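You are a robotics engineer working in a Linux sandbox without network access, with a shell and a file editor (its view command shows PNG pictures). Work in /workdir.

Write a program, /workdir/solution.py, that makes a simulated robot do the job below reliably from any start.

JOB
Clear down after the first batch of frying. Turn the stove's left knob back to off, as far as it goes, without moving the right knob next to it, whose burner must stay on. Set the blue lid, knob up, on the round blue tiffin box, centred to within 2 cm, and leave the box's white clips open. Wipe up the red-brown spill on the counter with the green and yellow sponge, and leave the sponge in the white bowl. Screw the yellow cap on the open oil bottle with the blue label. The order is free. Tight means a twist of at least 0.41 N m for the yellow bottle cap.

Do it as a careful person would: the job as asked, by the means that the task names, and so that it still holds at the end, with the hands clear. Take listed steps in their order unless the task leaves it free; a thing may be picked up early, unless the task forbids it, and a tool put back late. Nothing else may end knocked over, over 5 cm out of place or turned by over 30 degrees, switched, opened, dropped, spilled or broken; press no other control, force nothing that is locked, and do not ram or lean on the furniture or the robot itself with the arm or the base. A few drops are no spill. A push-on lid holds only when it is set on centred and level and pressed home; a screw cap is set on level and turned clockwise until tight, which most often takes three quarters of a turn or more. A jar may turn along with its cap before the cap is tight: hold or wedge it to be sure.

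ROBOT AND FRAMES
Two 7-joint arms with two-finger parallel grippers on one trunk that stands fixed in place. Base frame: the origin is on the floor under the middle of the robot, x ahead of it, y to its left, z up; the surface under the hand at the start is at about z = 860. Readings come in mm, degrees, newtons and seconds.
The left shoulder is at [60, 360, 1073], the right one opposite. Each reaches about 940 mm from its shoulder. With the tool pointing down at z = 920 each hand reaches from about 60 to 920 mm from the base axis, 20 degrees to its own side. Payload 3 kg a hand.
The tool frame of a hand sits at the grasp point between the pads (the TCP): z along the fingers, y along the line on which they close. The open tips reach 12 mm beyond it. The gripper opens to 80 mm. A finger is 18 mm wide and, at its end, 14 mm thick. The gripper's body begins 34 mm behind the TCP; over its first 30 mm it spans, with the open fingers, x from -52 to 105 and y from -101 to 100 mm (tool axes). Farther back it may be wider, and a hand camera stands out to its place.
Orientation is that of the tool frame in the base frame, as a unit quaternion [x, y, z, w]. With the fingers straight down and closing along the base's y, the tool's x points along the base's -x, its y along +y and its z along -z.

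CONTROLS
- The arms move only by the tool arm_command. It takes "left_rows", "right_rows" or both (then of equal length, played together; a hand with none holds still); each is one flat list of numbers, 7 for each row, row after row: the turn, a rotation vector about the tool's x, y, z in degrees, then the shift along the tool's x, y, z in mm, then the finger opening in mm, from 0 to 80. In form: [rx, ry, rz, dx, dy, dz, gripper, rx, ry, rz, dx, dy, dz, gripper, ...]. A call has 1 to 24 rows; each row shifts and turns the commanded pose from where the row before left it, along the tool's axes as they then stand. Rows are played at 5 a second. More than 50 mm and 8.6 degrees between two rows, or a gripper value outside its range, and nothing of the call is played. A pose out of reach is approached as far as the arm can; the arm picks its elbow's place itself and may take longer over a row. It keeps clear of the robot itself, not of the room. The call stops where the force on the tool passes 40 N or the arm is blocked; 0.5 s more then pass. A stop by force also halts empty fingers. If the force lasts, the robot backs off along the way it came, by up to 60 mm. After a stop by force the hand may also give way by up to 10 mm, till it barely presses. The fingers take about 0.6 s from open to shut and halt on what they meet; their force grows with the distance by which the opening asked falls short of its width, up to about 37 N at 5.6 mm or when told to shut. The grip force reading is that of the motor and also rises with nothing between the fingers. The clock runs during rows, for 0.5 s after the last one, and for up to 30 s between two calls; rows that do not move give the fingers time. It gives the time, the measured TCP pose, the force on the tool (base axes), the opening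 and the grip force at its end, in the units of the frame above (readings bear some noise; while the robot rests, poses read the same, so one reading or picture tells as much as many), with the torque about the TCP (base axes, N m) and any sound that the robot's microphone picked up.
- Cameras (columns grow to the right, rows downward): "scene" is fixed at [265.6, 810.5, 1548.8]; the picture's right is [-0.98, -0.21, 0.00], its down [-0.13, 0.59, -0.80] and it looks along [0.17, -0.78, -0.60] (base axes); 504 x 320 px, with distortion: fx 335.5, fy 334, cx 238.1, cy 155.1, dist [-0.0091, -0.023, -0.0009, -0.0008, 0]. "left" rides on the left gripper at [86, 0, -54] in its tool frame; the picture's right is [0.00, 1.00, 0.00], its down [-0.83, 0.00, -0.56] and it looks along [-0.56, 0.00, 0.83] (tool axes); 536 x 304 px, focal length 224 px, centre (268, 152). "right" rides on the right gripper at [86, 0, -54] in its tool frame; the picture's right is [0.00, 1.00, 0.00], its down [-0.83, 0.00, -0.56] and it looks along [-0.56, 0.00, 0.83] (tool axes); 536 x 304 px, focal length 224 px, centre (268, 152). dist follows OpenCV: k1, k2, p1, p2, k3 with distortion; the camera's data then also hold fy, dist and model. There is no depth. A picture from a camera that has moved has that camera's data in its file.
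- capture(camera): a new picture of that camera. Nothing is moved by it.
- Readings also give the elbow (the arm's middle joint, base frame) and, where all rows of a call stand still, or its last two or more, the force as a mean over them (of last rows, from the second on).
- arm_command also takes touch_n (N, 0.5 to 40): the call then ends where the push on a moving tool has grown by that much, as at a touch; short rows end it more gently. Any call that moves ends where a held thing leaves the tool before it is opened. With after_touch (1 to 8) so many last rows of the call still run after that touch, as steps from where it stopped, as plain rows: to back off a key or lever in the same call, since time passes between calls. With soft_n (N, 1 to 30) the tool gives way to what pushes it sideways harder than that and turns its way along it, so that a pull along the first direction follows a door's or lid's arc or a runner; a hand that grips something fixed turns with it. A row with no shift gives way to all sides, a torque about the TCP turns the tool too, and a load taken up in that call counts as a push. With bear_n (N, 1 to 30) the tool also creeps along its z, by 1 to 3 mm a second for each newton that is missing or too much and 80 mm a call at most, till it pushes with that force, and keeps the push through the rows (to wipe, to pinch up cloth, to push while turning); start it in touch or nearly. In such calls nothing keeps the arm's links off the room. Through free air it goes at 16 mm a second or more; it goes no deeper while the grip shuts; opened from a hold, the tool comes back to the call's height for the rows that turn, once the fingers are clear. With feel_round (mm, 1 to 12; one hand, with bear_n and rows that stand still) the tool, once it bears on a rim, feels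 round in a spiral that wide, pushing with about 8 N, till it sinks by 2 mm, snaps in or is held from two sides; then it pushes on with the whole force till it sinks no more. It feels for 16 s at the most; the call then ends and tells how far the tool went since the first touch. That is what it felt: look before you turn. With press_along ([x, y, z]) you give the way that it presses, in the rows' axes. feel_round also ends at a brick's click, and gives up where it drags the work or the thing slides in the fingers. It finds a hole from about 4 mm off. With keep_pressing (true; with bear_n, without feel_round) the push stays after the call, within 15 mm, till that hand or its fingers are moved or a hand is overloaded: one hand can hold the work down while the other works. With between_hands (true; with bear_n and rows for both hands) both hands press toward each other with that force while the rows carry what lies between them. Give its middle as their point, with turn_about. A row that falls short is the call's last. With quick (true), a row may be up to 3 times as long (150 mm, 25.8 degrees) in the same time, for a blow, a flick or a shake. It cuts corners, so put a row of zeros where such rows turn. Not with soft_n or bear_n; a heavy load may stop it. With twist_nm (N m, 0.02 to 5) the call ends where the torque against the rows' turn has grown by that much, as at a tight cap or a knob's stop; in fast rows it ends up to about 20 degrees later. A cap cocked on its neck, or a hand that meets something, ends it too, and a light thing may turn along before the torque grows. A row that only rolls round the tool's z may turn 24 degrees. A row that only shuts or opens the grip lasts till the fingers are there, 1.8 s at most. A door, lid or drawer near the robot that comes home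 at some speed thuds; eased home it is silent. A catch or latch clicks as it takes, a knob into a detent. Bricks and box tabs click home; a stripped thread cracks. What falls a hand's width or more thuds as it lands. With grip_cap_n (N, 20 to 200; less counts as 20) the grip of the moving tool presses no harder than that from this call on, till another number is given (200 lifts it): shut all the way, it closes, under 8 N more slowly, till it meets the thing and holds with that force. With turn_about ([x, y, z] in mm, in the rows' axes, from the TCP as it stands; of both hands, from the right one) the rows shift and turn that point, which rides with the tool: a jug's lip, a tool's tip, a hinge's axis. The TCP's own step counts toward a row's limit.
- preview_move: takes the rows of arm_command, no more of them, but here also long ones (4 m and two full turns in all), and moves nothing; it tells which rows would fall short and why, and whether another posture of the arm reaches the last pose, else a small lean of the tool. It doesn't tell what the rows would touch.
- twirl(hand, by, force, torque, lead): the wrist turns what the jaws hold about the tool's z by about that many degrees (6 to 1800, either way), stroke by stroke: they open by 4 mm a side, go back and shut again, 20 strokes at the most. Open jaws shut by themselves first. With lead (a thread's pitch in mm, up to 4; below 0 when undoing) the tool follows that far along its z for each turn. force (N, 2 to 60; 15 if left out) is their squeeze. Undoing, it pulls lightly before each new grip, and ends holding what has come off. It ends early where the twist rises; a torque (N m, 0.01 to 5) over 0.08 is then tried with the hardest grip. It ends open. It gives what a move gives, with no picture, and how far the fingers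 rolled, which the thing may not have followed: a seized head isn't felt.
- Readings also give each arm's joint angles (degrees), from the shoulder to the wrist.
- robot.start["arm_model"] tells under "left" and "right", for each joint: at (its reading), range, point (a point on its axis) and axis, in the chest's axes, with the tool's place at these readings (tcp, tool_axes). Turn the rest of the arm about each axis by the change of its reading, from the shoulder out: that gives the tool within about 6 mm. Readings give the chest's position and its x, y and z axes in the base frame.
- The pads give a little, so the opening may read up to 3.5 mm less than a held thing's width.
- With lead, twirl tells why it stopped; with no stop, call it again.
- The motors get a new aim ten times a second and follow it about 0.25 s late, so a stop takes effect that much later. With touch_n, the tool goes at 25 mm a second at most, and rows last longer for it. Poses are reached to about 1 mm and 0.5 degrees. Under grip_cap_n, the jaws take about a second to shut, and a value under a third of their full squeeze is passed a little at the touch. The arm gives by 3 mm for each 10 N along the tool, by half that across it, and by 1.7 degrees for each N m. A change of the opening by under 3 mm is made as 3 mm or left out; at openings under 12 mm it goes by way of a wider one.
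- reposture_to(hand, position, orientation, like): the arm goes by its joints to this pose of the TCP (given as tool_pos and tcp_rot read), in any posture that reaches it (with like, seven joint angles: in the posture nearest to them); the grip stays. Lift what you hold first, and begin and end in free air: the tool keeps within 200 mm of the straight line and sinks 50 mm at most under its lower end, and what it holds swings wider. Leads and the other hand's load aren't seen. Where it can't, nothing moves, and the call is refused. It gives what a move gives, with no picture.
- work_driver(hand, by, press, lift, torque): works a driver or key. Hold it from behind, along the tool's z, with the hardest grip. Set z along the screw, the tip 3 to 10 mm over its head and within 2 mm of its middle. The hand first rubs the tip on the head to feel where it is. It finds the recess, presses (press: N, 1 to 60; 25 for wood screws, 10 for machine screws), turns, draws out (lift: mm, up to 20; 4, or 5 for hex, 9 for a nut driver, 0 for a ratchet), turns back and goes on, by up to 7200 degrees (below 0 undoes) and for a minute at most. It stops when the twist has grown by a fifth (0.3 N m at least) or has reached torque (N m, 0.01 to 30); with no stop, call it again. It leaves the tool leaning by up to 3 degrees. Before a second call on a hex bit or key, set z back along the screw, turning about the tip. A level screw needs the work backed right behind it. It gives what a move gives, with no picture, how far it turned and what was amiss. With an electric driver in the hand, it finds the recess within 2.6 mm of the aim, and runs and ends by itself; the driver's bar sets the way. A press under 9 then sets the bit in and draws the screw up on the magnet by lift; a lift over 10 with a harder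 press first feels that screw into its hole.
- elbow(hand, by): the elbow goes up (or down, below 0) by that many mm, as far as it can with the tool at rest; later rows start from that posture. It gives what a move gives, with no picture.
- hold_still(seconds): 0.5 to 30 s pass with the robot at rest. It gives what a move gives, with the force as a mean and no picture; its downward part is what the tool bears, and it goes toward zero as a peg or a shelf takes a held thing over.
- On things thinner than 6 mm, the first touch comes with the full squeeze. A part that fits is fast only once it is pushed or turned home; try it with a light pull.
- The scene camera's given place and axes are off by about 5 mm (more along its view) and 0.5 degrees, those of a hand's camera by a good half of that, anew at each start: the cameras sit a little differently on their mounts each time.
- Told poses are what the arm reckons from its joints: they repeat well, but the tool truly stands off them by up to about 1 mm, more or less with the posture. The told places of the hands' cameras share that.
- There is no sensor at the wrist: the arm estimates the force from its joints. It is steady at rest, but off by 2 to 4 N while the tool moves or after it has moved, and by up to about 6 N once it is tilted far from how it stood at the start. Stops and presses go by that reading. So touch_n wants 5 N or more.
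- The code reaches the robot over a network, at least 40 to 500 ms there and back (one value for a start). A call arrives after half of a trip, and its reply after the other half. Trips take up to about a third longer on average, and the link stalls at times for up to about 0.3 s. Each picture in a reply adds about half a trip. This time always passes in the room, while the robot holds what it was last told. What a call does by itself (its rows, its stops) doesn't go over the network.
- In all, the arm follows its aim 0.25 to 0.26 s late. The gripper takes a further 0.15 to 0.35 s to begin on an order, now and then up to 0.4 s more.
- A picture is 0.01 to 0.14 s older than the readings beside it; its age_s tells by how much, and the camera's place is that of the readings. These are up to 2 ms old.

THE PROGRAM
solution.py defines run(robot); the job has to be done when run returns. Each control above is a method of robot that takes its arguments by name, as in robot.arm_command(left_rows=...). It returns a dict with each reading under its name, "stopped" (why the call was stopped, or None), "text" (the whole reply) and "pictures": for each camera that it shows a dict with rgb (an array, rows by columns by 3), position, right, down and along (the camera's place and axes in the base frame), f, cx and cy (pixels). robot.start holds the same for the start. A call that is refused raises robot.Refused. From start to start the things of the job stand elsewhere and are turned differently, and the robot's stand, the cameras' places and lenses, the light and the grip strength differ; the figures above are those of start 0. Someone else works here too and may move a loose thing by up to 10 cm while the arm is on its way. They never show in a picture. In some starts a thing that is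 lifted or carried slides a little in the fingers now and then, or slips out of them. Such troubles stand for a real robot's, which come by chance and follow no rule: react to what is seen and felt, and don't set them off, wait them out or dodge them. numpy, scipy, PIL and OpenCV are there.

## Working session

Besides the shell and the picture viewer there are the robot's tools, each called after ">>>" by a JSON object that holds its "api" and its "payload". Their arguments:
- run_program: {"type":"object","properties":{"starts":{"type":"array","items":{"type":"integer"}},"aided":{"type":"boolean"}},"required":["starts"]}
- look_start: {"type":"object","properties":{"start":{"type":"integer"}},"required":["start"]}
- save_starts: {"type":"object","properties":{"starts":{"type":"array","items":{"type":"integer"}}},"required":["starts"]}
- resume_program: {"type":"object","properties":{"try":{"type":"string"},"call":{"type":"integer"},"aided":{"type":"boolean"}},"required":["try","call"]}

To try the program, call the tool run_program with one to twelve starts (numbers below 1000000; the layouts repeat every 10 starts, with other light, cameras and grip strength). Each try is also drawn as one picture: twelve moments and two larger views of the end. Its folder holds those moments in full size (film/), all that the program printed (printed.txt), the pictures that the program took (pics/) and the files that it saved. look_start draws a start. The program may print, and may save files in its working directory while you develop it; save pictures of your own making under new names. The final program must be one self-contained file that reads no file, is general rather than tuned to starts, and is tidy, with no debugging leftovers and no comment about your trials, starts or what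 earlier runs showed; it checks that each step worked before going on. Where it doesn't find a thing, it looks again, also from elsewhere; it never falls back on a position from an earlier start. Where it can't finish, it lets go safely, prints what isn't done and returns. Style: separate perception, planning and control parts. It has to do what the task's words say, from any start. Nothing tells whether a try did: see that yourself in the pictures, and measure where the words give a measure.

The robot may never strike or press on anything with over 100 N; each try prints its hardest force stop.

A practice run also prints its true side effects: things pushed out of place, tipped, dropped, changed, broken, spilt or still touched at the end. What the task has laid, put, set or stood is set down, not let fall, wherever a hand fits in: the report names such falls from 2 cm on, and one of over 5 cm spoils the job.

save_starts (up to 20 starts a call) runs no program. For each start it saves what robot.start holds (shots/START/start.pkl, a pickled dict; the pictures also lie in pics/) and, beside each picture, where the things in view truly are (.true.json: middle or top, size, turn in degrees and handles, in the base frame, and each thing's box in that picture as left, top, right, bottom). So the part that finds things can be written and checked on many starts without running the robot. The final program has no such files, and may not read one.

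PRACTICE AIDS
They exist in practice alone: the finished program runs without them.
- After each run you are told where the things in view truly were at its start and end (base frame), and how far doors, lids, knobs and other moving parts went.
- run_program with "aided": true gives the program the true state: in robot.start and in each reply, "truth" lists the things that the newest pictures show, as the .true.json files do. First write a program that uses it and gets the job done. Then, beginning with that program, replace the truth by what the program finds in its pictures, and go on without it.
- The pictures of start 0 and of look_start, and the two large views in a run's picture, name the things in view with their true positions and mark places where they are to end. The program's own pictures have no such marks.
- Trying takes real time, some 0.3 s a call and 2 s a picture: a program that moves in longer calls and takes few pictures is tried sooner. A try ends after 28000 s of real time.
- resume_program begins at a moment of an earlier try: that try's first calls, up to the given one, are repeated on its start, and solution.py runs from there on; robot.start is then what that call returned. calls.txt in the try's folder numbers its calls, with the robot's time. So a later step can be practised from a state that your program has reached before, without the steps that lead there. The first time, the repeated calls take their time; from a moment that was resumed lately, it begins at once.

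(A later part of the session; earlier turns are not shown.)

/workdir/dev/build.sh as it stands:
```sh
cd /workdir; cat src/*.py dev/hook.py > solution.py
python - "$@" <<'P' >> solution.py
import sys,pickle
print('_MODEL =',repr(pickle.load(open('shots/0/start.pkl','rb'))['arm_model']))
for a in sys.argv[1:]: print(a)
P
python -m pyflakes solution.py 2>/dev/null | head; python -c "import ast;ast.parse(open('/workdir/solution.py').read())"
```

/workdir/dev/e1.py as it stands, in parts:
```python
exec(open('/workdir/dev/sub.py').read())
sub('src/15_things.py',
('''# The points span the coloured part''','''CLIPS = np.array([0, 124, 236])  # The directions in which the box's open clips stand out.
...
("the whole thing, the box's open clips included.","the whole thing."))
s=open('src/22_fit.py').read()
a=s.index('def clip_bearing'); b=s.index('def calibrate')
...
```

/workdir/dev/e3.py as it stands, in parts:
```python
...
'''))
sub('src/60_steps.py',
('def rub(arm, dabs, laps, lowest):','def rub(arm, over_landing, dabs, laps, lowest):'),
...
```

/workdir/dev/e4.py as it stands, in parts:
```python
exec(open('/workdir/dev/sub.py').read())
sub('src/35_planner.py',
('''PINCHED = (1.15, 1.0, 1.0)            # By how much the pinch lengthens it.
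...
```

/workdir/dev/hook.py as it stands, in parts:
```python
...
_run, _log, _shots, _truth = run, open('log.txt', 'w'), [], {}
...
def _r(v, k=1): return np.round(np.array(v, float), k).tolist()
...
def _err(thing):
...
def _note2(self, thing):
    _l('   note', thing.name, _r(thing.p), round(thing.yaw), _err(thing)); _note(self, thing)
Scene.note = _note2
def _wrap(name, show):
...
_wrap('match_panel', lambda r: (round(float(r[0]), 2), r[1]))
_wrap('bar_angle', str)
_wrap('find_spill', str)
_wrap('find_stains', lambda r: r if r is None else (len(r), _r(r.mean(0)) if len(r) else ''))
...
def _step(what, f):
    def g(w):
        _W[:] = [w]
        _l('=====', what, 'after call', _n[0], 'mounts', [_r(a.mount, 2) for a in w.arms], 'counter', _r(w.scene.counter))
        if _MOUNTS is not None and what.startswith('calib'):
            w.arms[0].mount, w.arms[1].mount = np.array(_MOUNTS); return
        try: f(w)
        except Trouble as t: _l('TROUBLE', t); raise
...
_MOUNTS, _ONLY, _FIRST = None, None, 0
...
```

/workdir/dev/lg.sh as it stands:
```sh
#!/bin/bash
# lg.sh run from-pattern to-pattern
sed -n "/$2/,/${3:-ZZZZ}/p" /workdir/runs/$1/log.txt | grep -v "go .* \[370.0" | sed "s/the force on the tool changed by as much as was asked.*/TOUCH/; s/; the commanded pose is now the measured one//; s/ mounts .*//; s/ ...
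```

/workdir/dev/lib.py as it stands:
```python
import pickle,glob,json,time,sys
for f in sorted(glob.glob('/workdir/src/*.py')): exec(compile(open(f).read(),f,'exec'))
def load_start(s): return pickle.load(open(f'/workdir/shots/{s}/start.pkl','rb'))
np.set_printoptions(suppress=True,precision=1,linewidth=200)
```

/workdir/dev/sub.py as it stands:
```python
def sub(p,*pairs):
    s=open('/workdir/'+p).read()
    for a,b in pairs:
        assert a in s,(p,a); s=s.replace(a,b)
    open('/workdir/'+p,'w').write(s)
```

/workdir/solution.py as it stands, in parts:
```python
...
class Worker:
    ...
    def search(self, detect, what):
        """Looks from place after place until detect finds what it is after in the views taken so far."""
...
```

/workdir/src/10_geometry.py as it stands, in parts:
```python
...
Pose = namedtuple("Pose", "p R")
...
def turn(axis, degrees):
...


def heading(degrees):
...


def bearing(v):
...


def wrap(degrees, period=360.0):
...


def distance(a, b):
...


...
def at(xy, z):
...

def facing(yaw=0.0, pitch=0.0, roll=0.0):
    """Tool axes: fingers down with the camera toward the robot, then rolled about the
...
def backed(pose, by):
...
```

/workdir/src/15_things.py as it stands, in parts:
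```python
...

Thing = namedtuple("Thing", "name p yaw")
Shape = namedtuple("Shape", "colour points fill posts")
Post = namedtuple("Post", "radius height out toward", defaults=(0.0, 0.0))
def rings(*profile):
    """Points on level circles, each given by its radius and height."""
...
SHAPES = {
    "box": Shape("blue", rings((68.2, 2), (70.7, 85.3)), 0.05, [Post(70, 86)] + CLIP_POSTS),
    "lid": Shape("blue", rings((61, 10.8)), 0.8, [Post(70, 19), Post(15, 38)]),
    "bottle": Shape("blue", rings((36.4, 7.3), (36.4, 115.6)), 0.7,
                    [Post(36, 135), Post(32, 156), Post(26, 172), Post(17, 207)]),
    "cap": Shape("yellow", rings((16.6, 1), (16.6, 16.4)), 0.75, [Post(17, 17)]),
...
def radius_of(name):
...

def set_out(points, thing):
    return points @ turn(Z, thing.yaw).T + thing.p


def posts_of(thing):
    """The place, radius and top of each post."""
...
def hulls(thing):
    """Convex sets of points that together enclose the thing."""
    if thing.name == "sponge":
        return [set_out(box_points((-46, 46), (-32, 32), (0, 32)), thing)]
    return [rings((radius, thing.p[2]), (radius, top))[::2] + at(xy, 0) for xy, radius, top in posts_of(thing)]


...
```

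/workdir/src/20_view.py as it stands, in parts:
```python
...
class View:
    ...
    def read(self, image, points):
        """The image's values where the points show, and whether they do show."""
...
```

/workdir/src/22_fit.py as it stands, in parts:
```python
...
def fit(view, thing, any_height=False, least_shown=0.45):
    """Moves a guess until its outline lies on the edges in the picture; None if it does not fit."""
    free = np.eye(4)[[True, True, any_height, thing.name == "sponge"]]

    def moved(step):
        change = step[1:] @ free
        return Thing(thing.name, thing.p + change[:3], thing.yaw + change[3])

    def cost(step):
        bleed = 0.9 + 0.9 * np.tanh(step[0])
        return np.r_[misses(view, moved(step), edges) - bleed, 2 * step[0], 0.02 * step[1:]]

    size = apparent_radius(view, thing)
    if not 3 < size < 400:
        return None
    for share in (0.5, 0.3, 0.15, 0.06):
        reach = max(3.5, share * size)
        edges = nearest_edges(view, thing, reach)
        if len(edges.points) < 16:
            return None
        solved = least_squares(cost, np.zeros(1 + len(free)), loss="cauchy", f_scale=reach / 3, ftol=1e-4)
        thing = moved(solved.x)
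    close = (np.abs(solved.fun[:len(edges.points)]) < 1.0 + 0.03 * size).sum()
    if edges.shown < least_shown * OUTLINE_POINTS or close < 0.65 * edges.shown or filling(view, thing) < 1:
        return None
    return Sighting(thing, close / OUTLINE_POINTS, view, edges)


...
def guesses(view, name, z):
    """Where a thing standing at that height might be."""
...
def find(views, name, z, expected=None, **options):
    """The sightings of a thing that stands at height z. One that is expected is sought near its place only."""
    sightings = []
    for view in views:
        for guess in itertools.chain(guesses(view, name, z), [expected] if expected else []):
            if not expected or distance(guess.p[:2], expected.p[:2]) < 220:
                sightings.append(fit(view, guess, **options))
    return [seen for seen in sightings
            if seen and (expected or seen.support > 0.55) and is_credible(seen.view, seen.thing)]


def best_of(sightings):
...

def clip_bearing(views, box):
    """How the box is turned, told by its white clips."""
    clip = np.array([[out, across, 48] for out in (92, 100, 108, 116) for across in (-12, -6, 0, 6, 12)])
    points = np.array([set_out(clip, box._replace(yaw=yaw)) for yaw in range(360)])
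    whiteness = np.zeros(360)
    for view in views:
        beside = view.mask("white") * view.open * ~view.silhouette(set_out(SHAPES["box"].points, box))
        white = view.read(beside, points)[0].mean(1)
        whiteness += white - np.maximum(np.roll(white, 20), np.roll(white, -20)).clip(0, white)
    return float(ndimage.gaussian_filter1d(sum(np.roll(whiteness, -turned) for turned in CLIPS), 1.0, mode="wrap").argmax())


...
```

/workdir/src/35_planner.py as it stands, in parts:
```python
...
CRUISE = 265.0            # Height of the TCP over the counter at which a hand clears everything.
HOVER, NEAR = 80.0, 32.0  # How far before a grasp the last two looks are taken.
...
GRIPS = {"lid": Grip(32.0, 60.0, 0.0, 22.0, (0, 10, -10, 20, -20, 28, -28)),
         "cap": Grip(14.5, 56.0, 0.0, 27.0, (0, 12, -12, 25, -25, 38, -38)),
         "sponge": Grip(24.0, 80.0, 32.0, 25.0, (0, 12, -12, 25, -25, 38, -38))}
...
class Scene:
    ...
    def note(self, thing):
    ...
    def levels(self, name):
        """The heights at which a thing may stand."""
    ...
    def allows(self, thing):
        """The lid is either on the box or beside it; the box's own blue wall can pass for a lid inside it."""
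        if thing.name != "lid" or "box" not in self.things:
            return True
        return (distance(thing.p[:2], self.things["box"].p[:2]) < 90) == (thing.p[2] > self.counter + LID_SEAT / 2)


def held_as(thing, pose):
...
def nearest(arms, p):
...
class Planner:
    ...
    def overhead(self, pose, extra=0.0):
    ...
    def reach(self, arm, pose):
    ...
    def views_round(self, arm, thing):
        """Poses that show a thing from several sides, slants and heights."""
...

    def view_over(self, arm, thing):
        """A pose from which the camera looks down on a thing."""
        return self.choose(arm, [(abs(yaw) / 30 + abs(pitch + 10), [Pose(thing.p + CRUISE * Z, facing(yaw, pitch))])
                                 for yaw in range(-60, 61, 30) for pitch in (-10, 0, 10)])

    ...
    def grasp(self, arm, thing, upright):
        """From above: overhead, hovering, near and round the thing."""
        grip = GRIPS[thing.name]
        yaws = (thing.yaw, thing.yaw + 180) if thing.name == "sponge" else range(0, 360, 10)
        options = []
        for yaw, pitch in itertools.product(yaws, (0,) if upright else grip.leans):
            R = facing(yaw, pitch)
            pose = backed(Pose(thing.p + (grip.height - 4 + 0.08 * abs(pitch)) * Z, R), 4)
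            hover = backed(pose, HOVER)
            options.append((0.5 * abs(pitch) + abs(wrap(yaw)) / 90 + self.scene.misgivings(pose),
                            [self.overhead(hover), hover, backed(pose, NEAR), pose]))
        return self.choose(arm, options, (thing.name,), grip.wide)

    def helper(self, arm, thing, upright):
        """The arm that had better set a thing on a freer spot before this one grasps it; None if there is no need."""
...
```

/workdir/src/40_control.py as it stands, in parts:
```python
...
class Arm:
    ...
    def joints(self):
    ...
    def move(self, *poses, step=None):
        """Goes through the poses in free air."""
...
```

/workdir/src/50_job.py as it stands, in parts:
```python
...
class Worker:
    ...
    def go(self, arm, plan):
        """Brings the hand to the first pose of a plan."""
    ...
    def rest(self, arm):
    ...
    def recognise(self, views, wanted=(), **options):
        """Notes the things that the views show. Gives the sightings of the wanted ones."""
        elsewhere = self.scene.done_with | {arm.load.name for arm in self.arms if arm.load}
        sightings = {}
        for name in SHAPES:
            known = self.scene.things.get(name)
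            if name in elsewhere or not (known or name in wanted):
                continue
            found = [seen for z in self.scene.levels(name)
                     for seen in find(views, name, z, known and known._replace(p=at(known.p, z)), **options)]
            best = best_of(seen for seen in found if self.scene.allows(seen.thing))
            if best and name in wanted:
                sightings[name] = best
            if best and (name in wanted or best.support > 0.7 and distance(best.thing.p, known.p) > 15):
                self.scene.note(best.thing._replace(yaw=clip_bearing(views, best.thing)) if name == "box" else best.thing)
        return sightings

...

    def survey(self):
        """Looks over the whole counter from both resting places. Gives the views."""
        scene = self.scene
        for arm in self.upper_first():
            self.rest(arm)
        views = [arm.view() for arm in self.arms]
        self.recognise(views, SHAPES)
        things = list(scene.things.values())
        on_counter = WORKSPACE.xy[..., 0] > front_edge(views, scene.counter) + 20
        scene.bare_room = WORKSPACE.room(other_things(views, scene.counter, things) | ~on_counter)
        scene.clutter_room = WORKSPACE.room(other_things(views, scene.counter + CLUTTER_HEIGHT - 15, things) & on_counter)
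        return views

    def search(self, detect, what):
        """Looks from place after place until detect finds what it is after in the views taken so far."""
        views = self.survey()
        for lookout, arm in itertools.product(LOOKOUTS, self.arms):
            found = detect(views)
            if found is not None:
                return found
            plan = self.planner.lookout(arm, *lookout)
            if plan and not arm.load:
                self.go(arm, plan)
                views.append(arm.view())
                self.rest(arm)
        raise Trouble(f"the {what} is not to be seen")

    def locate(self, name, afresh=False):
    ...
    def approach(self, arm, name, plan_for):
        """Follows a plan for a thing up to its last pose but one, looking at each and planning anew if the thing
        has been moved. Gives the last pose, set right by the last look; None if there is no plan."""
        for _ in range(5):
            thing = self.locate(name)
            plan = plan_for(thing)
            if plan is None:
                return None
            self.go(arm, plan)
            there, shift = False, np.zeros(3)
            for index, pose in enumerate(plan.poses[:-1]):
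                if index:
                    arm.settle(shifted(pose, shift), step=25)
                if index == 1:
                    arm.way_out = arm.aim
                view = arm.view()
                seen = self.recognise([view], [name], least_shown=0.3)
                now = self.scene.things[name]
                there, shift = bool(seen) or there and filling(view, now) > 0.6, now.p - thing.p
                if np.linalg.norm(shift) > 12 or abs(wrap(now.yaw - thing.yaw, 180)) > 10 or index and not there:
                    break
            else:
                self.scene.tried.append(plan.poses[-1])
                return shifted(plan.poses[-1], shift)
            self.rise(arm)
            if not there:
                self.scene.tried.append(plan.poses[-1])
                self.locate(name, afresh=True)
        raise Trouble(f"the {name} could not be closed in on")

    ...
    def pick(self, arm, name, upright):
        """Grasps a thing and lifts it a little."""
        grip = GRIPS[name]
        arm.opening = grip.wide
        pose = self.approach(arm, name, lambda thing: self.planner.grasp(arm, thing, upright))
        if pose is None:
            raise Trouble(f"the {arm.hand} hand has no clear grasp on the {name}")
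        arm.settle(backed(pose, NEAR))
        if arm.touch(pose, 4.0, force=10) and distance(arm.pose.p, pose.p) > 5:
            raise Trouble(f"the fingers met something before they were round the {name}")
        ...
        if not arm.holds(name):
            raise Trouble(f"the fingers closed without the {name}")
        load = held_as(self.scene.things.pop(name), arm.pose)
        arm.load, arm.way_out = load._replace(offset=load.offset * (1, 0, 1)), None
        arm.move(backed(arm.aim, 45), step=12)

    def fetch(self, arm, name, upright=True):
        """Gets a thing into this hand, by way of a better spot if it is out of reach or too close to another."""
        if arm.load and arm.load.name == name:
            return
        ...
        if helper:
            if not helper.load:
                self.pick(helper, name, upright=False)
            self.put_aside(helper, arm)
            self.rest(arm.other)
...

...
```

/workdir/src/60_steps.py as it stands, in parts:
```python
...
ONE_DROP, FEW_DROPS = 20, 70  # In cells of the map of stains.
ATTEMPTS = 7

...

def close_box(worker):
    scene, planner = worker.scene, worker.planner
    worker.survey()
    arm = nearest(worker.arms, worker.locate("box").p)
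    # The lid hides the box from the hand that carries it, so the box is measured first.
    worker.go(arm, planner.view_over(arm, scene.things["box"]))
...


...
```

View /workdir/dev/a.png

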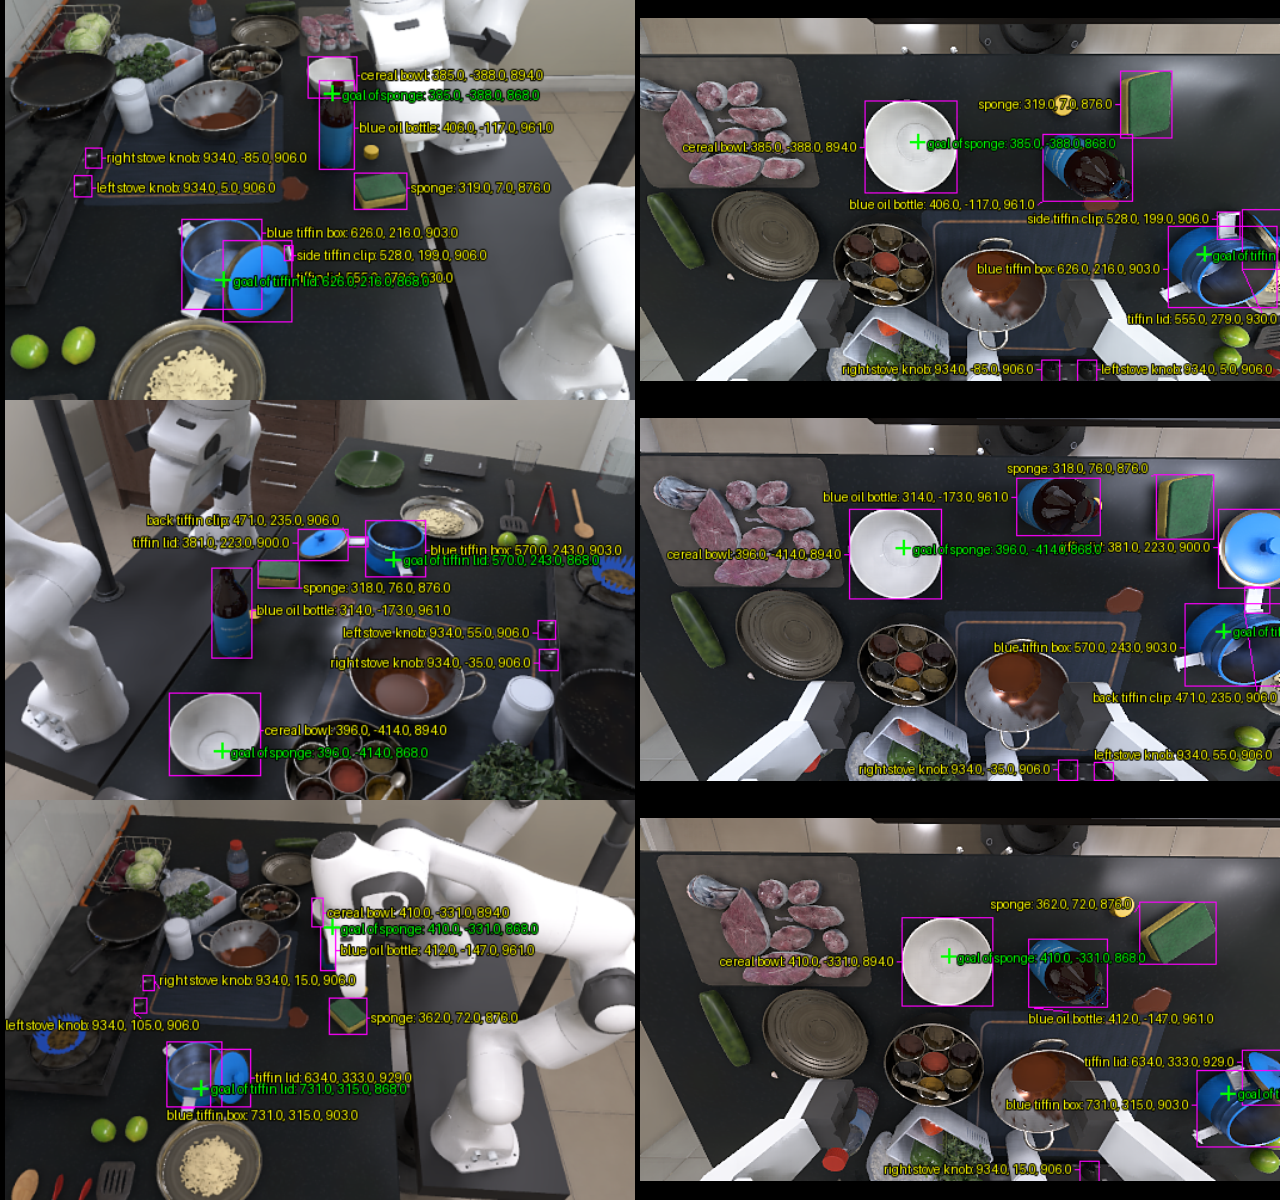

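```bash
cd /workdir && for r in 018_start1 021_start1 023_start4 032_start4; do echo == $r; W=150 dev/lg.sh $r "= set the lid" "ZZZ" | grep -v "shot\|note" | grep -B4 "slipped" | cut -c1-150; done; cat dev/data.py | head -40
```

```text
== 018_start1
300 t550 l n1 {'grip_cap_n': 200} [350.1,210.8,892.5] gap 28.3 32.0 F [3,-1,1] q [44,-18,-20,169,-13,28,36] 
301 t552 l n4  [349.6,211.2,937.8] gap 28.3 31.7 F [2,-0,-2] q [44,-27,-20,167,-14,39,37] 
   go left merit 28 [569.9,243.5,973.5] yaw 0 tilt 0 [34,-6,-20,117,-2,68,14]
302 t553 l n18  [358,212.7,1016.8] gap 0.0 0.1 F [0,0,-1] q [43,-37,-17,160,-12,55,36] stopped in row 5 (left hand): the held thing left the tool
TROUBLE the lid slipped out of the left hand
== 021_start1
207 t442 l n1 {'grip_cap_n': 200} [321.1,210.6,893.2] gap 28.5 33.1 F [2,1,0] q [26,-18,2,167,9,40,20] 
208 t444 l n4  [329.5,210.6,937.2] gap 28.5 32.8 F [1,-2,-2] q [24,-24,2,164,7,49,21] 
   go left merit 28 [571.4,242.5,974.2] yaw -0 tilt 10 [9,1,2,112,2,75,11]
209 t447 l n17  [572.3,243.9,1056.3] gap 0.0 26.1 F [-0,-0,-1] q [18,2,-6,115,2,71,10] stopped in row 16 (left hand): the held thing left the tool
TROUBLE the lid slipped out of the left hand
== 023_start4
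181 t338 l n1  [352.9,341.5,923.1] gap 59.7 0.1 F [1,-0,-1] q [10,-20,-1,162,-12,55,-22] 
182 t340 l n9 {'touch_n': 10} [343.4,348.3,892.9] gap 59.7 0.1 F [3,-1,0] q [8,-16,-1,165,-14,49,-21] 
183 t342 l n1 {'grip_cap_n': 200} [343.4,348.2,892.9] gap 28.5 36.9 F [2,-1,-0] q [9,-16,-1,165,-14,49,-21] 
184 t343 l n4  [355.2,338.6,935.2] gap 0.0 27.7 F [2,0,-3] q [10,-21,-1,161,-12,58,-22] stopped in row 4 (left hand): the held thing left the tool
TROUBLE the lid slipped out of the left hand
== 032_start4
182 t353 l n1 {'grip_cap_n': 200} [350,284.2,892.7] gap 28.5 37.2 F [1,0,-0] q [12,-18,1,167,4,40,10] 
183 t355 l n4  [357.9,284.6,936.8] gap 28.5 36.5 F [0,0,-0] q [12,-24,1,164,3,50,10] 
   go left merit 28 [569.5,132.1,973.7] yaw -0 tilt 10 [21,6,1,106,3,76,21]
184 t356 l n18  [402.7,251.5,1016.7] gap 0.0 28.4 F [1,2,-1] q [13,-23,3,149,4,63,13] heard: thud;stopped in row 7 (left hand): the held thing left th
TROUBLE the lid slipped out of the left hand
exec(open('/workdir/dev/lib.py').read())
NAMES={'lid':'tiffin lid','box':'blue tiffin box','bottle':'blue oil bottle','cap':'yellow bottle cap','sponge':'sponge','bowl':'cereal bowl'}
def truth_thing(name,truth):
    for t in truth or []:
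        if t['name']==NAMES[name] and 'centre' in t:
            c=np.array(t['centre'])
            if name=='sponge':
                k=np.array(t['corners'])[:,:2]; e,f=k[1]-k[0],k[2]-k[1]
                return Thing(name,at(c,c[2]-16),bearing(e if np.linalg.norm(e)>np.linalg.norm(f) else f))
            return Thing(name,at(c,t['foot_top_z'][0]),0.)
def fingers(pose,gap):
    one=np.array([[x,gap/2+y,z] for x in(-10,10) for y,z in((0,13),(15,13),(0,-12),(30,-34),(5,-34))])
    return [c@pose.R.T+pose.p for c in (one,one*[1,-1,1])]
def shot_view(sh,mount=np.zeros(6)):
    st,h=sh['state'],sh['cam']; pose=Pose(np.array(st[h+'_tool_pos']),Rotation.from_quat(st[h+'_tcp_rot']).as_matrix())
    return View(sh['pic'],mount,fingers(pose,st[h+'_finger_gap']))
def draw(view,things,col=(255,0,255),s=1):
    im=cv2.resize((255*(view.rgb/255.)**.75).astype(np.uint8),None,fx=s,fy=s,interpolation=cv2.INTER_CUBIC)
    e=cv2.resize(view.open,None,fx=s,fy=s); im[(e<.5)&ndimage.binary_dilation(e>.5)]=(255,0,0)
    for t in things:
        for u in view.project(set_out(outline(view,t),t)): 
            u=((u+.5)*s-.5).round().astype(int)
            if 0<=u[0]<im.shape[1] and 0<=u[1]<im.shape[0]: im[u[1]:u[1]+2,u[0]:u[0]+2]=col
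    return im
def montage(ims,cols,out='dev/a.png'):
    ims=list(ims)
    while len(ims)%cols: ims.append(ims[0]*0)
    cv2.imwrite(out,np.vstack([np.hstack(ims[i:i+cols]) for i in range(0,len(ims),cols)])[:,:,::-1])
```

```bash
cd /workdir && cp -r src src_v037 && python - <<'P'
exec(open('/workdir/dev/sub.py').read())
sub('src/15_things.py',('''Thing = namedtuple("Thing", "name p yaw")
''','''Thing = namedtuple("Thing", "name p yaw lean", defaults=(np.zeros(2),))  # The lean is a level rotation vector.
'''),
('''def set_out(points, thing):
    return points @ turn(Z, thing.yaw).T + thing.p
''','''def tipping(thing):
    return Rotation.from_rotvec(at(thing.lean, 0), degrees=True).as_matrix()


def set_out(points, thing):
    return points @ (tipping(thing) @ turn(Z, thing.yaw)).T + thing.p
'''),
('''    return [rings((radius, thing.p[2]), (radius, top))[::2] + at(xy, 0) for xy, radius, top in posts_of(thing)]
''','''    return [set_out(rings((radius, 0), (radius, height))[::2] + at(out * heading(toward), 0), thing)
            for radius, height, out, toward in SHAPES[thing.name].posts]
'''))
sub('src/22_fit.py',('''    """Moves a guess until its outline lies on the edges in the picture; None if it does not fit."""
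    free = np.eye(4)[[True, True, any_height, thing.name == "sponge"]]
''','''    """Moves a guess until its outline lies on the edges in the picture; None if it does not fit.
    A guess that leans may do so at any height and slant."""
    leans = thing.lean.any()
    free = np.eye(6)[[True, True, any_height or leans, thing.name == "sponge", leans, leans]]
'''),
("thing.p + change[:3], thing.yaw + change[3])","thing.p + change[:3], thing.yaw + change[3], thing.lean + change[4:])"),
('''def clip_bearing(views, box):''','''def is_alike(thing, other):
    """Whether two estimates of a thing agree, but for small errors."""
    return distance(thing.p, other.p) < 12 and distance(thing.lean, other.lean) < 8 \\
        and abs(wrap(thing.yaw - other.yaw, 180)) < 10


def find_leaning_lid(views, box):
    """The lid where it has come to rest aslant on or against the box; None unless several views agree on that."""
    fits = [fit(view, guess._replace(lean=slant * heading(bearing(guess.p - box.p) + 90)))
            for view in views for guess in guesses(view, "lid", box.p[2] + 50) for slant in (-25, 20, 45, 70)
            if distance(guess.p, box.p) < 250]
    fits = list(filter(None, fits))
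    groups = [{seen.view: seen for seen in fits if is_alike(seen.thing, first.thing)}.values() for first in fits]
    best = max(groups, key=lambda group: sum(seen.support ** 2 for seen in group), default=[])
    if len(best) < 2:
        return None
    p, lean = (np.median([getattr(seen.thing, field) for seen in best], axis=0) for field in ("p", "lean"))
    return Thing("lid", p, 0.0, lean) if np.linalg.norm(lean) > 6 else None


def clip_bearing(views, box):'''))
sub('src/35_planner.py',('''        if thing.name != "lid" or "box" not in self.things:''','''        if thing.name != "lid" or thing.lean.any() or "box" not in self.things:'''),
('''    def view_over(self, arm, thing):''','''    def views_of_sides(self, arm, thing):
        """Poses round a thing from which the camera looks in at its sides."""
        poses = [Pose(thing.p + at(-130 * heading(yaw), CRUISE), facing(yaw, pitch))
                 for yaw, pitch in zip(range(0, 360, 40), itertools.cycle((0, 12)))]
        return sorted(filter(None, (self.reach(arm, pose) for pose in poses)), key=lambda plan: -plan.joints[0][6])

    def view_over(self, arm, thing):'''),
('''        """From above: overhead, hovering, near and round the thing."""
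        grip = GRIPS[thing.name]
''','''        """From the thing's top: overhead, hovering, near and round it."""
        grip, tip = GRIPS[thing.name], tipping(thing)
'''),
("Pose(thing.p + (grip.height - 4 + 0.08 * abs(pitch)) * Z, R), 4)","Pose(thing.p + (grip.height - 4 + 0.08 * abs(pitch)) * tip @ Z, tip @ R), 4)"),
("[self.overhead(hover), hover, backed(pose, NEAR), pose]","[self.overhead(Pose(hover.p, R)), hover, backed(pose, NEAR), pose]"))
sub('src/50_job.py',('''            found = [seen for z in self.scene.levels(name)
                     for seen in find(views, name, z, known and known._replace(p=at(known.p, z)), **options)]
''','''            if known and known.lean.any():
                found = filter(None, (fit(view, known, **options) for view in views))
            else:
                found = [seen for z in self.scene.levels(name)
                         for seen in find(views, name, z, known and known._replace(p=at(known.p, z)), **options)]
'''),
("if np.linalg.norm(shift) > 12 or abs(wrap(now.yaw - thing.yaw, 180)) > 10 or index and not there:","if not is_alike(now, thing) or index and not there:"),
('''        load = held_as(self.scene.things.pop(name), arm.pose)
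''','''        self.scene.tried.clear()
        thing = self.scene.things.pop(name)
        load = held_as(thing, arm.pose)
'''),
('''        arm.move(backed(arm.aim, 45), step=12)
''','''        arm.move(backed(arm.aim, 45), step=12)
        if thing.lean.any():
            clear = backed(arm.aim, HOVER - 45)
            arm.move(clear, Pose(at(clear.p, self.scene.counter + 180), tipping(thing).T @ clear.R))
'''),
('''        """Grasps a thing and lifts it a little."""''','''        """Grasps a thing, lifts it a little and holds it level."""'''),
('''            if not helper.load:
                self.pick(helper''','''            if not helper.load:
                self.rest(helper.other)
                self.pick(helper'''),
('''    def survey(self):''','''    def views_from(self, arm, plans):
        """Takes a picture from the pose of each plan, and goes back to rest."""
        views = []
        for plan in plans:
            self.go(arm, plan)
            views.append(arm.view())
        self.rest(arm)
        return views

    def survey(self):'''),
('''                self.go(arm, plan)
                views.append(arm.view())
                self.rest(arm)
        raise''','''                views += self.views_from(arm, [plan])
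        raise'''),
('''            sightings = []
            for plan in self.planner.views_round(arm, thing):
                self.go(arm, plan)
                sightings.append(best_of(find([arm.view()], thing.name, thing.p[2], thing, any_height=True)))
            self.rest(arm)
''','''            sightings = [best_of(find([view], thing.name, thing.p[2], thing, any_height=True))
                         for view in self.views_from(arm, self.planner.views_round(arm, thing))]
'''))
sub('src/60_steps.py',('''def close_box(worker):
    scene, planner = worker.scene, worker.planner
    worker.survey()
    arm = nearest(worker.arms, worker.locate("box").p)
''','''def inspect_lid(worker, arm, views):
    """A lid that is close to the box, or does not show lying flat, may be leaning on it."""
    scene, box, lid = worker.scene, worker.scene.things["box"], worker.scene.things.get("lid")
    if not lid or distance(lid.p[:2], box.p[:2]) < radius_of("box") + radius_of("lid"):
        views = views + worker.views_from(arm, worker.planner.views_of_sides(arm, box))
        scene.things.pop("lid", None)
        if leaning := find_leaning_lid(views, box):
            scene.note(leaning)
        else:
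            worker.recognise(views, ["lid"])


def close_box(worker):
    scene, planner = worker.scene, worker.planner
    views = worker.survey()
    arm = nearest(worker.arms, worker.locate("box").p)
    inspect_lid(worker, arm, views)
'''))
sub('dev/hook.py',("round(thing.yaw), _err(thing))","round(thing.yaw), _r(thing.lean, 0) if thing.lean.any() else '', _err(thing))"),
("_wrap('bar_angle', str)","_wrap('bar_angle', str)\n_wrap('find_leaning_lid', lambda r: r and (_r(r.p), _r(r.lean), _truth.get('tiffin lid', {}).get('centre')))"))
P
for s in 300 301 303 306; do grep -n "===== " runs/042_start$s/log.txt | sed -n 3p | cut -c1-220; done
```

```text
103:===== set the lid on the box after call 53 mounts [[0.68, 2.55, 1.38, 0.24, 0.42, 0.18], [1.63, -1.46, -0.01, -0.04, 0.11, 0.15]] counter 860.0
106:===== set the lid on the box after call 55 mounts [[0.9, -0.75, 0.97, 0.05, 0.33, 0.09], [0.33, -1.5, -1.52, 0.13, 0.11, 0.05]] counter 861.1
104:===== set the lid on the box after call 54 mounts [[-1.15, 2.24, 7.31, 0.12, -0.07, -0.02], [-0.12, -0.52, 1.03, 0.01, -0.17, -0.07]] counter 860.6
114:===== set the lid on the box after call 58 mounts [[-1.91, 0.11, -7.29, -0.02, 0.17, 0.16], [-1.09, -0.71, -0.98, -0.18, 0.12, 0.08]] counter 861.0
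```

```bash
cd /workdir && python - <<'P'
exec(open('/workdir/dev/sub.py').read())
sub('src/60_steps.py',('radius_of("box") + radius_of("lid"):','radius_of("box") + radius_of("lid") + 20:'))
sub('dev/hook.py',("w.arms[0].mount, w.arms[1].mount = np.array(_MOUNTS); return","w.arms[0].mount, w.arms[1].mount = np.array(_MOUNTS[min(_MOUNTS, key=lambda t: abs(t - w.arms[0].link.readings['t']))] if isinstance(_MOUNTS, dict) else _MOUNTS); return"))
open('dev/rs.py','w').write('''# prints _MOUNTS dict for resuming runs at their second lid attempt
import sys,re,glob
M={}
for r in sys.argv[1:]:
    L=open(f'runs/{r}/log.txt').read().split('\\n')
    h=[l for l in L if l.startswith('===== set the lid')][1]; n=int(re.search(r'call (\\d+)',h).group(1))
    t=float(re.search(r' t(\\d+)',[l for l in L if l.startswith(f'{n} t')][0]).group(1))
    M[t]=eval(re.search(r'mounts (\\[.*\\]) counter',h).group(1)); print(r,n,t,file=sys.stderr)
print('_MOUNTS='+repr(M))
''')
P
bash dev/build.sh '_ONLY=[0,5]' "$(python dev/rs.py 042_start300 042_start301 042_start303 042_start306)"; sed -i 's/^ATTEMPTS = 7/ATTEMPTS = 2/' solution.py
```

```text
042_start300 53 101.0
042_start301 55 102.0
042_start303 54 104.0
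042_start306 58 115.0
```

>>> {"api": "resume_program", "payload": {"try": "runs/042_start300", "call": 53, "aided": true}}

```text
start 300: the program ran to its end; ended at 180 s after 51 calls; force stops 0; side effects: sponge was laid on the spill, not wiped over it; picture: runs/043_start300/film.png
truly, at the start (base frame, mm): left stove knob middle [934.0, 5.0, 906.0], turned to 90.0 degrees (shut 0.0, open 170.0); tiffin lid middle [325.0, 308.0, 879.0], turned 164.0 degrees; blue tiffin box middle [626.0, 216.0, 903.0], turned -175.0 degrees; sponge middle [319.0, 7.0, 876.0]; blue oil bottle middle [406.0, -117.0, 961.0], turned -8.0 degrees; right stove knob middle [934.0, -85.0, 906.0], turned to 90.0 degrees (shut 0.0, open 170.0); front tiffin clip middle [667.0, 307.0, 906.0], turned to 100.0 degrees (shut 0.0, open 100.0); back tiffin clip middle [694.0, 144.0, 906.0], turned to 100.0 degrees (shut 0.0, open 100.0); side tiffin clip middle [528.0, 200.0, 906.0], turned to 100.0 degrees (shut 0.0, open 100.0); kadai pan middle [674.0, -240.0, 908.0], turned -90.0 degrees; mustard cup middle [602.0, -401.0, 885.0], turned -90.0 degrees; coriander cup middle [663.0, -411.0, 885.0], turned -90.0 degrees; spice spoon middle [687.0, -481.0, 907.0], turned -110.0 degrees; cumin cup middle [563.0, -449.0, 885.0], turned -90.0 degrees; chilli cup middle [624.0, -459.0, 885.0], turned -90.0 degrees; round spice box middle [624.0, -459.0, 890.0], turned -90.0 degrees
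truly, at the end (base frame, mm): left stove knob middle [934.0, 5.0, 906.0], turned to 90.0 degrees (shut 0.0, open 170.0); tiffin lid middle [629.0, 216.0, 960.0], turned -160.0 degrees; blue tiffin box middle [626.0, 216.0, 903.0], turned -174.0 degrees; sponge middle [319.0, 7.0, 876.0]; mixing bowl top [385.0, -388.0, 868.0], turned -125.0 degrees; blue oil bottle middle [406.0, -117.0, 961.0], turned -8.0 degrees; right stove knob middle [934.0, -85.0, 906.0], turned to 90.0 degrees (shut 0.0, open 170.0); cereal bowl middle [385.0, -388.0, 894.0], turned -125.0 degrees; side tiffin clip middle [528.0, 199.0, 906.0], turned to 100.0 degrees (shut 0.0, open 100.0)
truly, parts that move: left stove knob turns from 0 (shut) to 170 (open) degrees: 90 at the start, 90 to 90 on the way, 90 at the end; right stove knob turns from 0 (shut) to 170 (open) degrees: 90 at the start, 90 to 90 on the way, 90 at the end; front tiffin clip turns from 0 (shut) to 100 (open) degrees: 100 at the start, 100 to 100 on the way, 100 at the end; back tiffin clip turns from 0 (shut) to 100 (open) degrees: 100 at the start, 100 to 100 on the way, 100 at the end; side tiffin clip turns from 0 (shut) to 100 (open) degrees: 100 at the start, 100 to 100 on the way, 100 at the end
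Done: calibrate the hand cameras.
Done: set the lid on the box.
calls 51 cpu 12
```

>>> {"api": "resume_program", "payload": {"try": "runs/042_start301", "call": 55, "aided": true}}

```text
start 301: the program ran to its end; ended at 186 s after 49 calls; force stops 0; side effects: sponge was laid on the spill, not wiped over it; picture: runs/044_start301/film.png
truly, at the start (base frame, mm): left stove knob middle [934.0, 55.0, 906.0], turned to 90.0 degrees (shut 0.0, open 170.0); tiffin lid middle [320.0, 211.0, 879.0], turned 171.0 degrees; blue tiffin box middle [570.0, 243.0, 903.0], turned 57.0 degrees; sponge middle [318.0, 76.0, 876.0]; mixing bowl top [396.0, -414.0, 868.0], turned 163.0 degrees; blue oil bottle middle [314.0, -173.0, 961.0], turned 41.0 degrees; right stove knob middle [934.0, -35.0, 906.0], turned to 90.0 degrees (shut 0.0, open 170.0); back tiffin clip middle [471.0, 235.0, 906.0], turned to 100.0 degrees (shut 0.0, open 100.0); front tiffin clip middle [615.0, 154.0, 906.0], turned to 100.0 degrees (shut 0.0, open 100.0); side tiffin clip middle [619.0, 330.0, 906.0], turned to 100.0 degrees (shut 0.0, open 100.0); cereal bowl middle [396.0, -414.0, 894.0], turned 163.0 degrees; mustard cup middle [602.0, -351.0, 885.0], turned -90.0 degrees; cumin cup middle [562.0, -400.0, 885.0], turned -90.0 degrees; kadai pan middle [674.0, -190.0, 908.0], turned -90.0 degrees
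truly, at the end (base frame, mm): left stove knob middle [934.0, 55.0, 906.0], turned to 90.0 degrees (shut 0.0, open 170.0); tiffin lid middle [572.0, 243.0, 960.0], turned -152.0 degrees; blue tiffin box middle [570.0, 243.0, 903.0], turned 57.0 degrees; sponge middle [318.0, 76.0, 876.0]; mixing bowl top [396.0, -414.0, 868.0], turned 163.0 degrees; blue oil bottle middle [314.0, -173.0, 961.0], turned 41.0 degrees; right stove knob middle [934.0, -35.0, 906.0], turned to 90.0 degrees (shut 0.0, open 170.0); back tiffin clip middle [471.0, 235.0, 906.0], turned to 100.0 degrees (shut 0.0, open 100.0); cereal bowl middle [396.0, -414.0, 894.0], turned 163.0 degrees
truly, parts that move: left stove knob turns from 0 (shut) to 170 (open) degrees: 90 at the start, 90 to 90 on the way, 90 at the end; right stove knob turns from 0 (shut) to 170 (open) degrees: 90 at the start, 90 to 90 on the way, 90 at the end; back tiffin clip turns from 0 (shut) to 100 (open) degrees: 100 at the start, 100 to 100 on the way, 100 at the end; front tiffin clip turns from 0 (shut) to 100 (open) degrees: 100 at the start, 100 to 100 on the way, 100 at the end; side tiffin clip turns from 0 (shut) to 100 (open) degrees: 100 at the start, 100 to 100 on the way, 100 at the end
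Done: calibrate the hand cameras.
Done: set the lid on the box.
calls 49 cpu 18
```

>>> {"api": "resume_program", "payload": {"try": "runs/042_start303", "call": 54, "aided": true}}

```text
start 303: the program ran to its end; ended at 203 s after 52 calls; force stops 0; side effects: sponge was laid on the spill, not wiped over it; picture: runs/045_start303/film.png
truly, at the start (base frame, mm): left stove knob middle [934.0, 105.0, 906.0], turned to 90.0 degrees (shut 0.0, open 170.0); tiffin lid middle [386.0, 390.0, 879.0], turned 142.0 degrees; blue tiffin box middle [730.0, 315.0, 903.0], turned 83.0 degrees; sponge middle [362.0, 72.0, 876.0]; blue oil bottle middle [412.0, -147.0, 961.0], turned -31.0 degrees; right stove knob middle [934.0, 15.0, 906.0], turned to 90.0 degrees (shut 0.0, open 170.0); back tiffin clip middle [645.0, 264.0, 906.0], turned to 100.0 degrees (shut 0.0, open 100.0); kadai pan middle [674.0, -140.0, 908.0], turned -90.0 degrees; salt jar lid middle [879.0, -156.0, 967.0], turned -90.0 degrees; mustard cup middle [602.0, -301.0, 885.0], turned -90.0 degrees; coriander cup middle [663.0, -311.0, 885.0], turned -90.0 degrees; spice spoon middle [687.0, -381.0, 907.0], turned -110.0 degrees; side tiffin clip middle [735.0, 414.0, 906.0], turned to 100.0 degrees (shut 0.0, open 100.0); blue work mat middle [734.0, -83.0, 861.0], turned -90.0 degrees; front tiffin clip middle [810.0, 255.0, 906.0], turned to 100.0 degrees (shut 0.0, open 100.0); chilli cup middle [624.0, -359.0, 885.0], turned -90.0 degrees
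truly, at the end (base frame, mm): left stove knob middle [934.0, 105.0, 906.0], turned to 90.0 degrees (shut 0.0, open 170.0); tiffin lid middle [732.0, 315.0, 960.0], turned 144.0 degrees; blue tiffin box middle [731.0, 315.0, 903.0], turned 83.0 degrees; sponge middle [362.0, 72.0, 876.0]; mixing bowl top [410.0, -331.0, 868.0], turned 4.0 degrees; blue oil bottle middle [412.0, -147.0, 961.0], turned -31.0 degrees; right stove knob middle [934.0, 15.0, 906.0], turned to 90.0 degrees (shut 0.0, open 170.0); cereal bowl middle [410.0, -331.0, 894.0], turned 4.0 degrees
truly, parts that move: left stove knob turns from 0 (shut) to 170 (open) degrees: 90 at the start, 90 to 90 on the way, 90 at the end; right stove knob turns from 0 (shut) to 170 (open) degrees: 90 at the start, 90 to 90 on the way, 90 at the end; back tiffin clip turns from 0 (shut) to 100 (open) degrees: 100 at the start, 100 to 100 on the way, 100 at the end; side tiffin clip turns from 0 (shut) to 100 (open) degrees: 100 at the start, 100 to 100 on the way, 100 at the end; front tiffin clip turns from 0 (shut) to 100 (open) degrees: 100 at the start, 100 to 100 on the way, 100 at the end
Done: calibrate the hand cameras.
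Done: set the lid on the box.
calls 52 cpu 17
```

```bash
cd /workdir && for r in 043_start300 044_start301 045_start303; do echo == $r; W=140 dev/lg.sh $r "= set the lid" "ZZZ" | sed -n '/find_leaning/,$p' | grep -v "shot\|repos" | head -22 | cut -c1-125 | grep "find_lean\|note lid\|go \|grip_cap_n': 200}\|check_load\|TRAVEL"; done; bash dev/build.sh '_ONLY=[0,5]' '_DROP=[35,50,60,70,80,90,105,120]'; sed -i 's/^ATTEMPTS = 7/ATTEMPTS = 4/' solution.py
```

```text
== 043_start300
   find_leaning_lid ([565.2,268.1,929.1],[-49.3,-47.2],[555,279,930])
   note lid [565.2,268.1,929.1] 0 [-49,-47] err [10.2,-10.9,97.1]
   go left merit 28 [627,213.2,1125] yaw 0 tilt 10 [13,11,0,94,2,84,13]
   go left merit 10 [544.6,289.5,940.9] yaw -31 tilt 68 [2,-21,0,133,0,68,-7]
   note lid [564.6,267.9,928] 0 [-49,-47] err [9.6,-11.1,96]
   note lid [567,266.6,922.8] 0 [-48,-48] err [12,-12.4,90.8]
   note lid [567,267,923.6] 0 [-48,-48] err [12,-12,91.6]
35 t156 l n1 {'grip_cap_n': 200} [546,287.9,935.3] gap 28.5 42.0 F [-2,0,0] q [73,7,-76,150,118,57,-114] 
   go left merit 27 [627,215.5,972.9] yaw 1 tilt 1 [18,5,-4,109,1,64,14]
   check_load True [-0.5,0,31.9] -> [0.7,0,31.4] err [-0.3,-0.9,3.6]
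== 044_start301
   find_leaning_lid ([388.6,222.6,883.6],[1.9,-21.7],[381,223,900])
   note lid [388.6,222.6,883.6] 0 [2,-22] err [7.6,-0.4,35.6]
   go left merit 28 [571.2,243.5,1125] yaw 0 tilt 10 [12,0,0,108,2,81,11]
   go left merit 22 [377,221.2,914.2] yaw -28 tilt 15 [44,-35,-15,141,-8,83,4]
   note lid [389.7,224.1,881.6] 0 [3,-21] err [8.7,1.1,33.6]
   note lid [387.9,224.2,885.4] 0 [2,-23] err [6.9,1.2,37.4]
   note lid [387.7,224.3,885.7] 0 [2,-22] err [6.7,1.3,37.7]
33 t162 l n1 {'grip_cap_n': 200} [375.4,222.9,916.3] gap 28.5 38.2 F [-1,-1,1] q [29,-21,-6,169,-32,25,22] 
   go left merit 28 [570.8,243.1,974] yaw -30 tilt 10 [29,1,-15,113,-2,75,-15]
   check_load True [-5.5,0,32.5] -> [-4.6,0,32.8] err [-0.6,0.2,3.8]
== 045_start303
   find_leaning_lid ([650.4,326.2,924.4],[-20.6,-60],[634,333,929])
   note lid [650.4,326.2,924.4] 0 [-21,-60] err [16.4,-6.8,83.4]
   go left merit 28 [733.8,312.2,1125] yaw 0 tilt 10 [3,31,0,64,0,94,3]
   go left merit 10 [623.3,335.5,938.7] yaw -5 tilt 63 [0,-11,0,122,0,68,10]
   note lid [648.9,326.5,923.4] 0 [-20,-60] err [14.9,-6.5,82.4]
   note lid [650,327,921.9] 0 [-20,-60] err [16,-6,80.9]
   note lid [650.1,326.6,921.9] 0 [-20,-60] err [16.1,-6.4,80.9]
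37 t176 l n1 {'grip_cap_n': 200} [623.1,336.1,935.9] gap 28.5 29.8 F [0,0,2] q [-19,9,19,136,149,30,-135] 
   go left merit 25 [732.4,313.7,972.9] yaw 10 tilt 1 [-25,26,37,85,-15,73,23]
   check_load True [-0.1,-0,31.9] -> [0.4,0,31.8] err [-0.1,-0.6,7.1]
```

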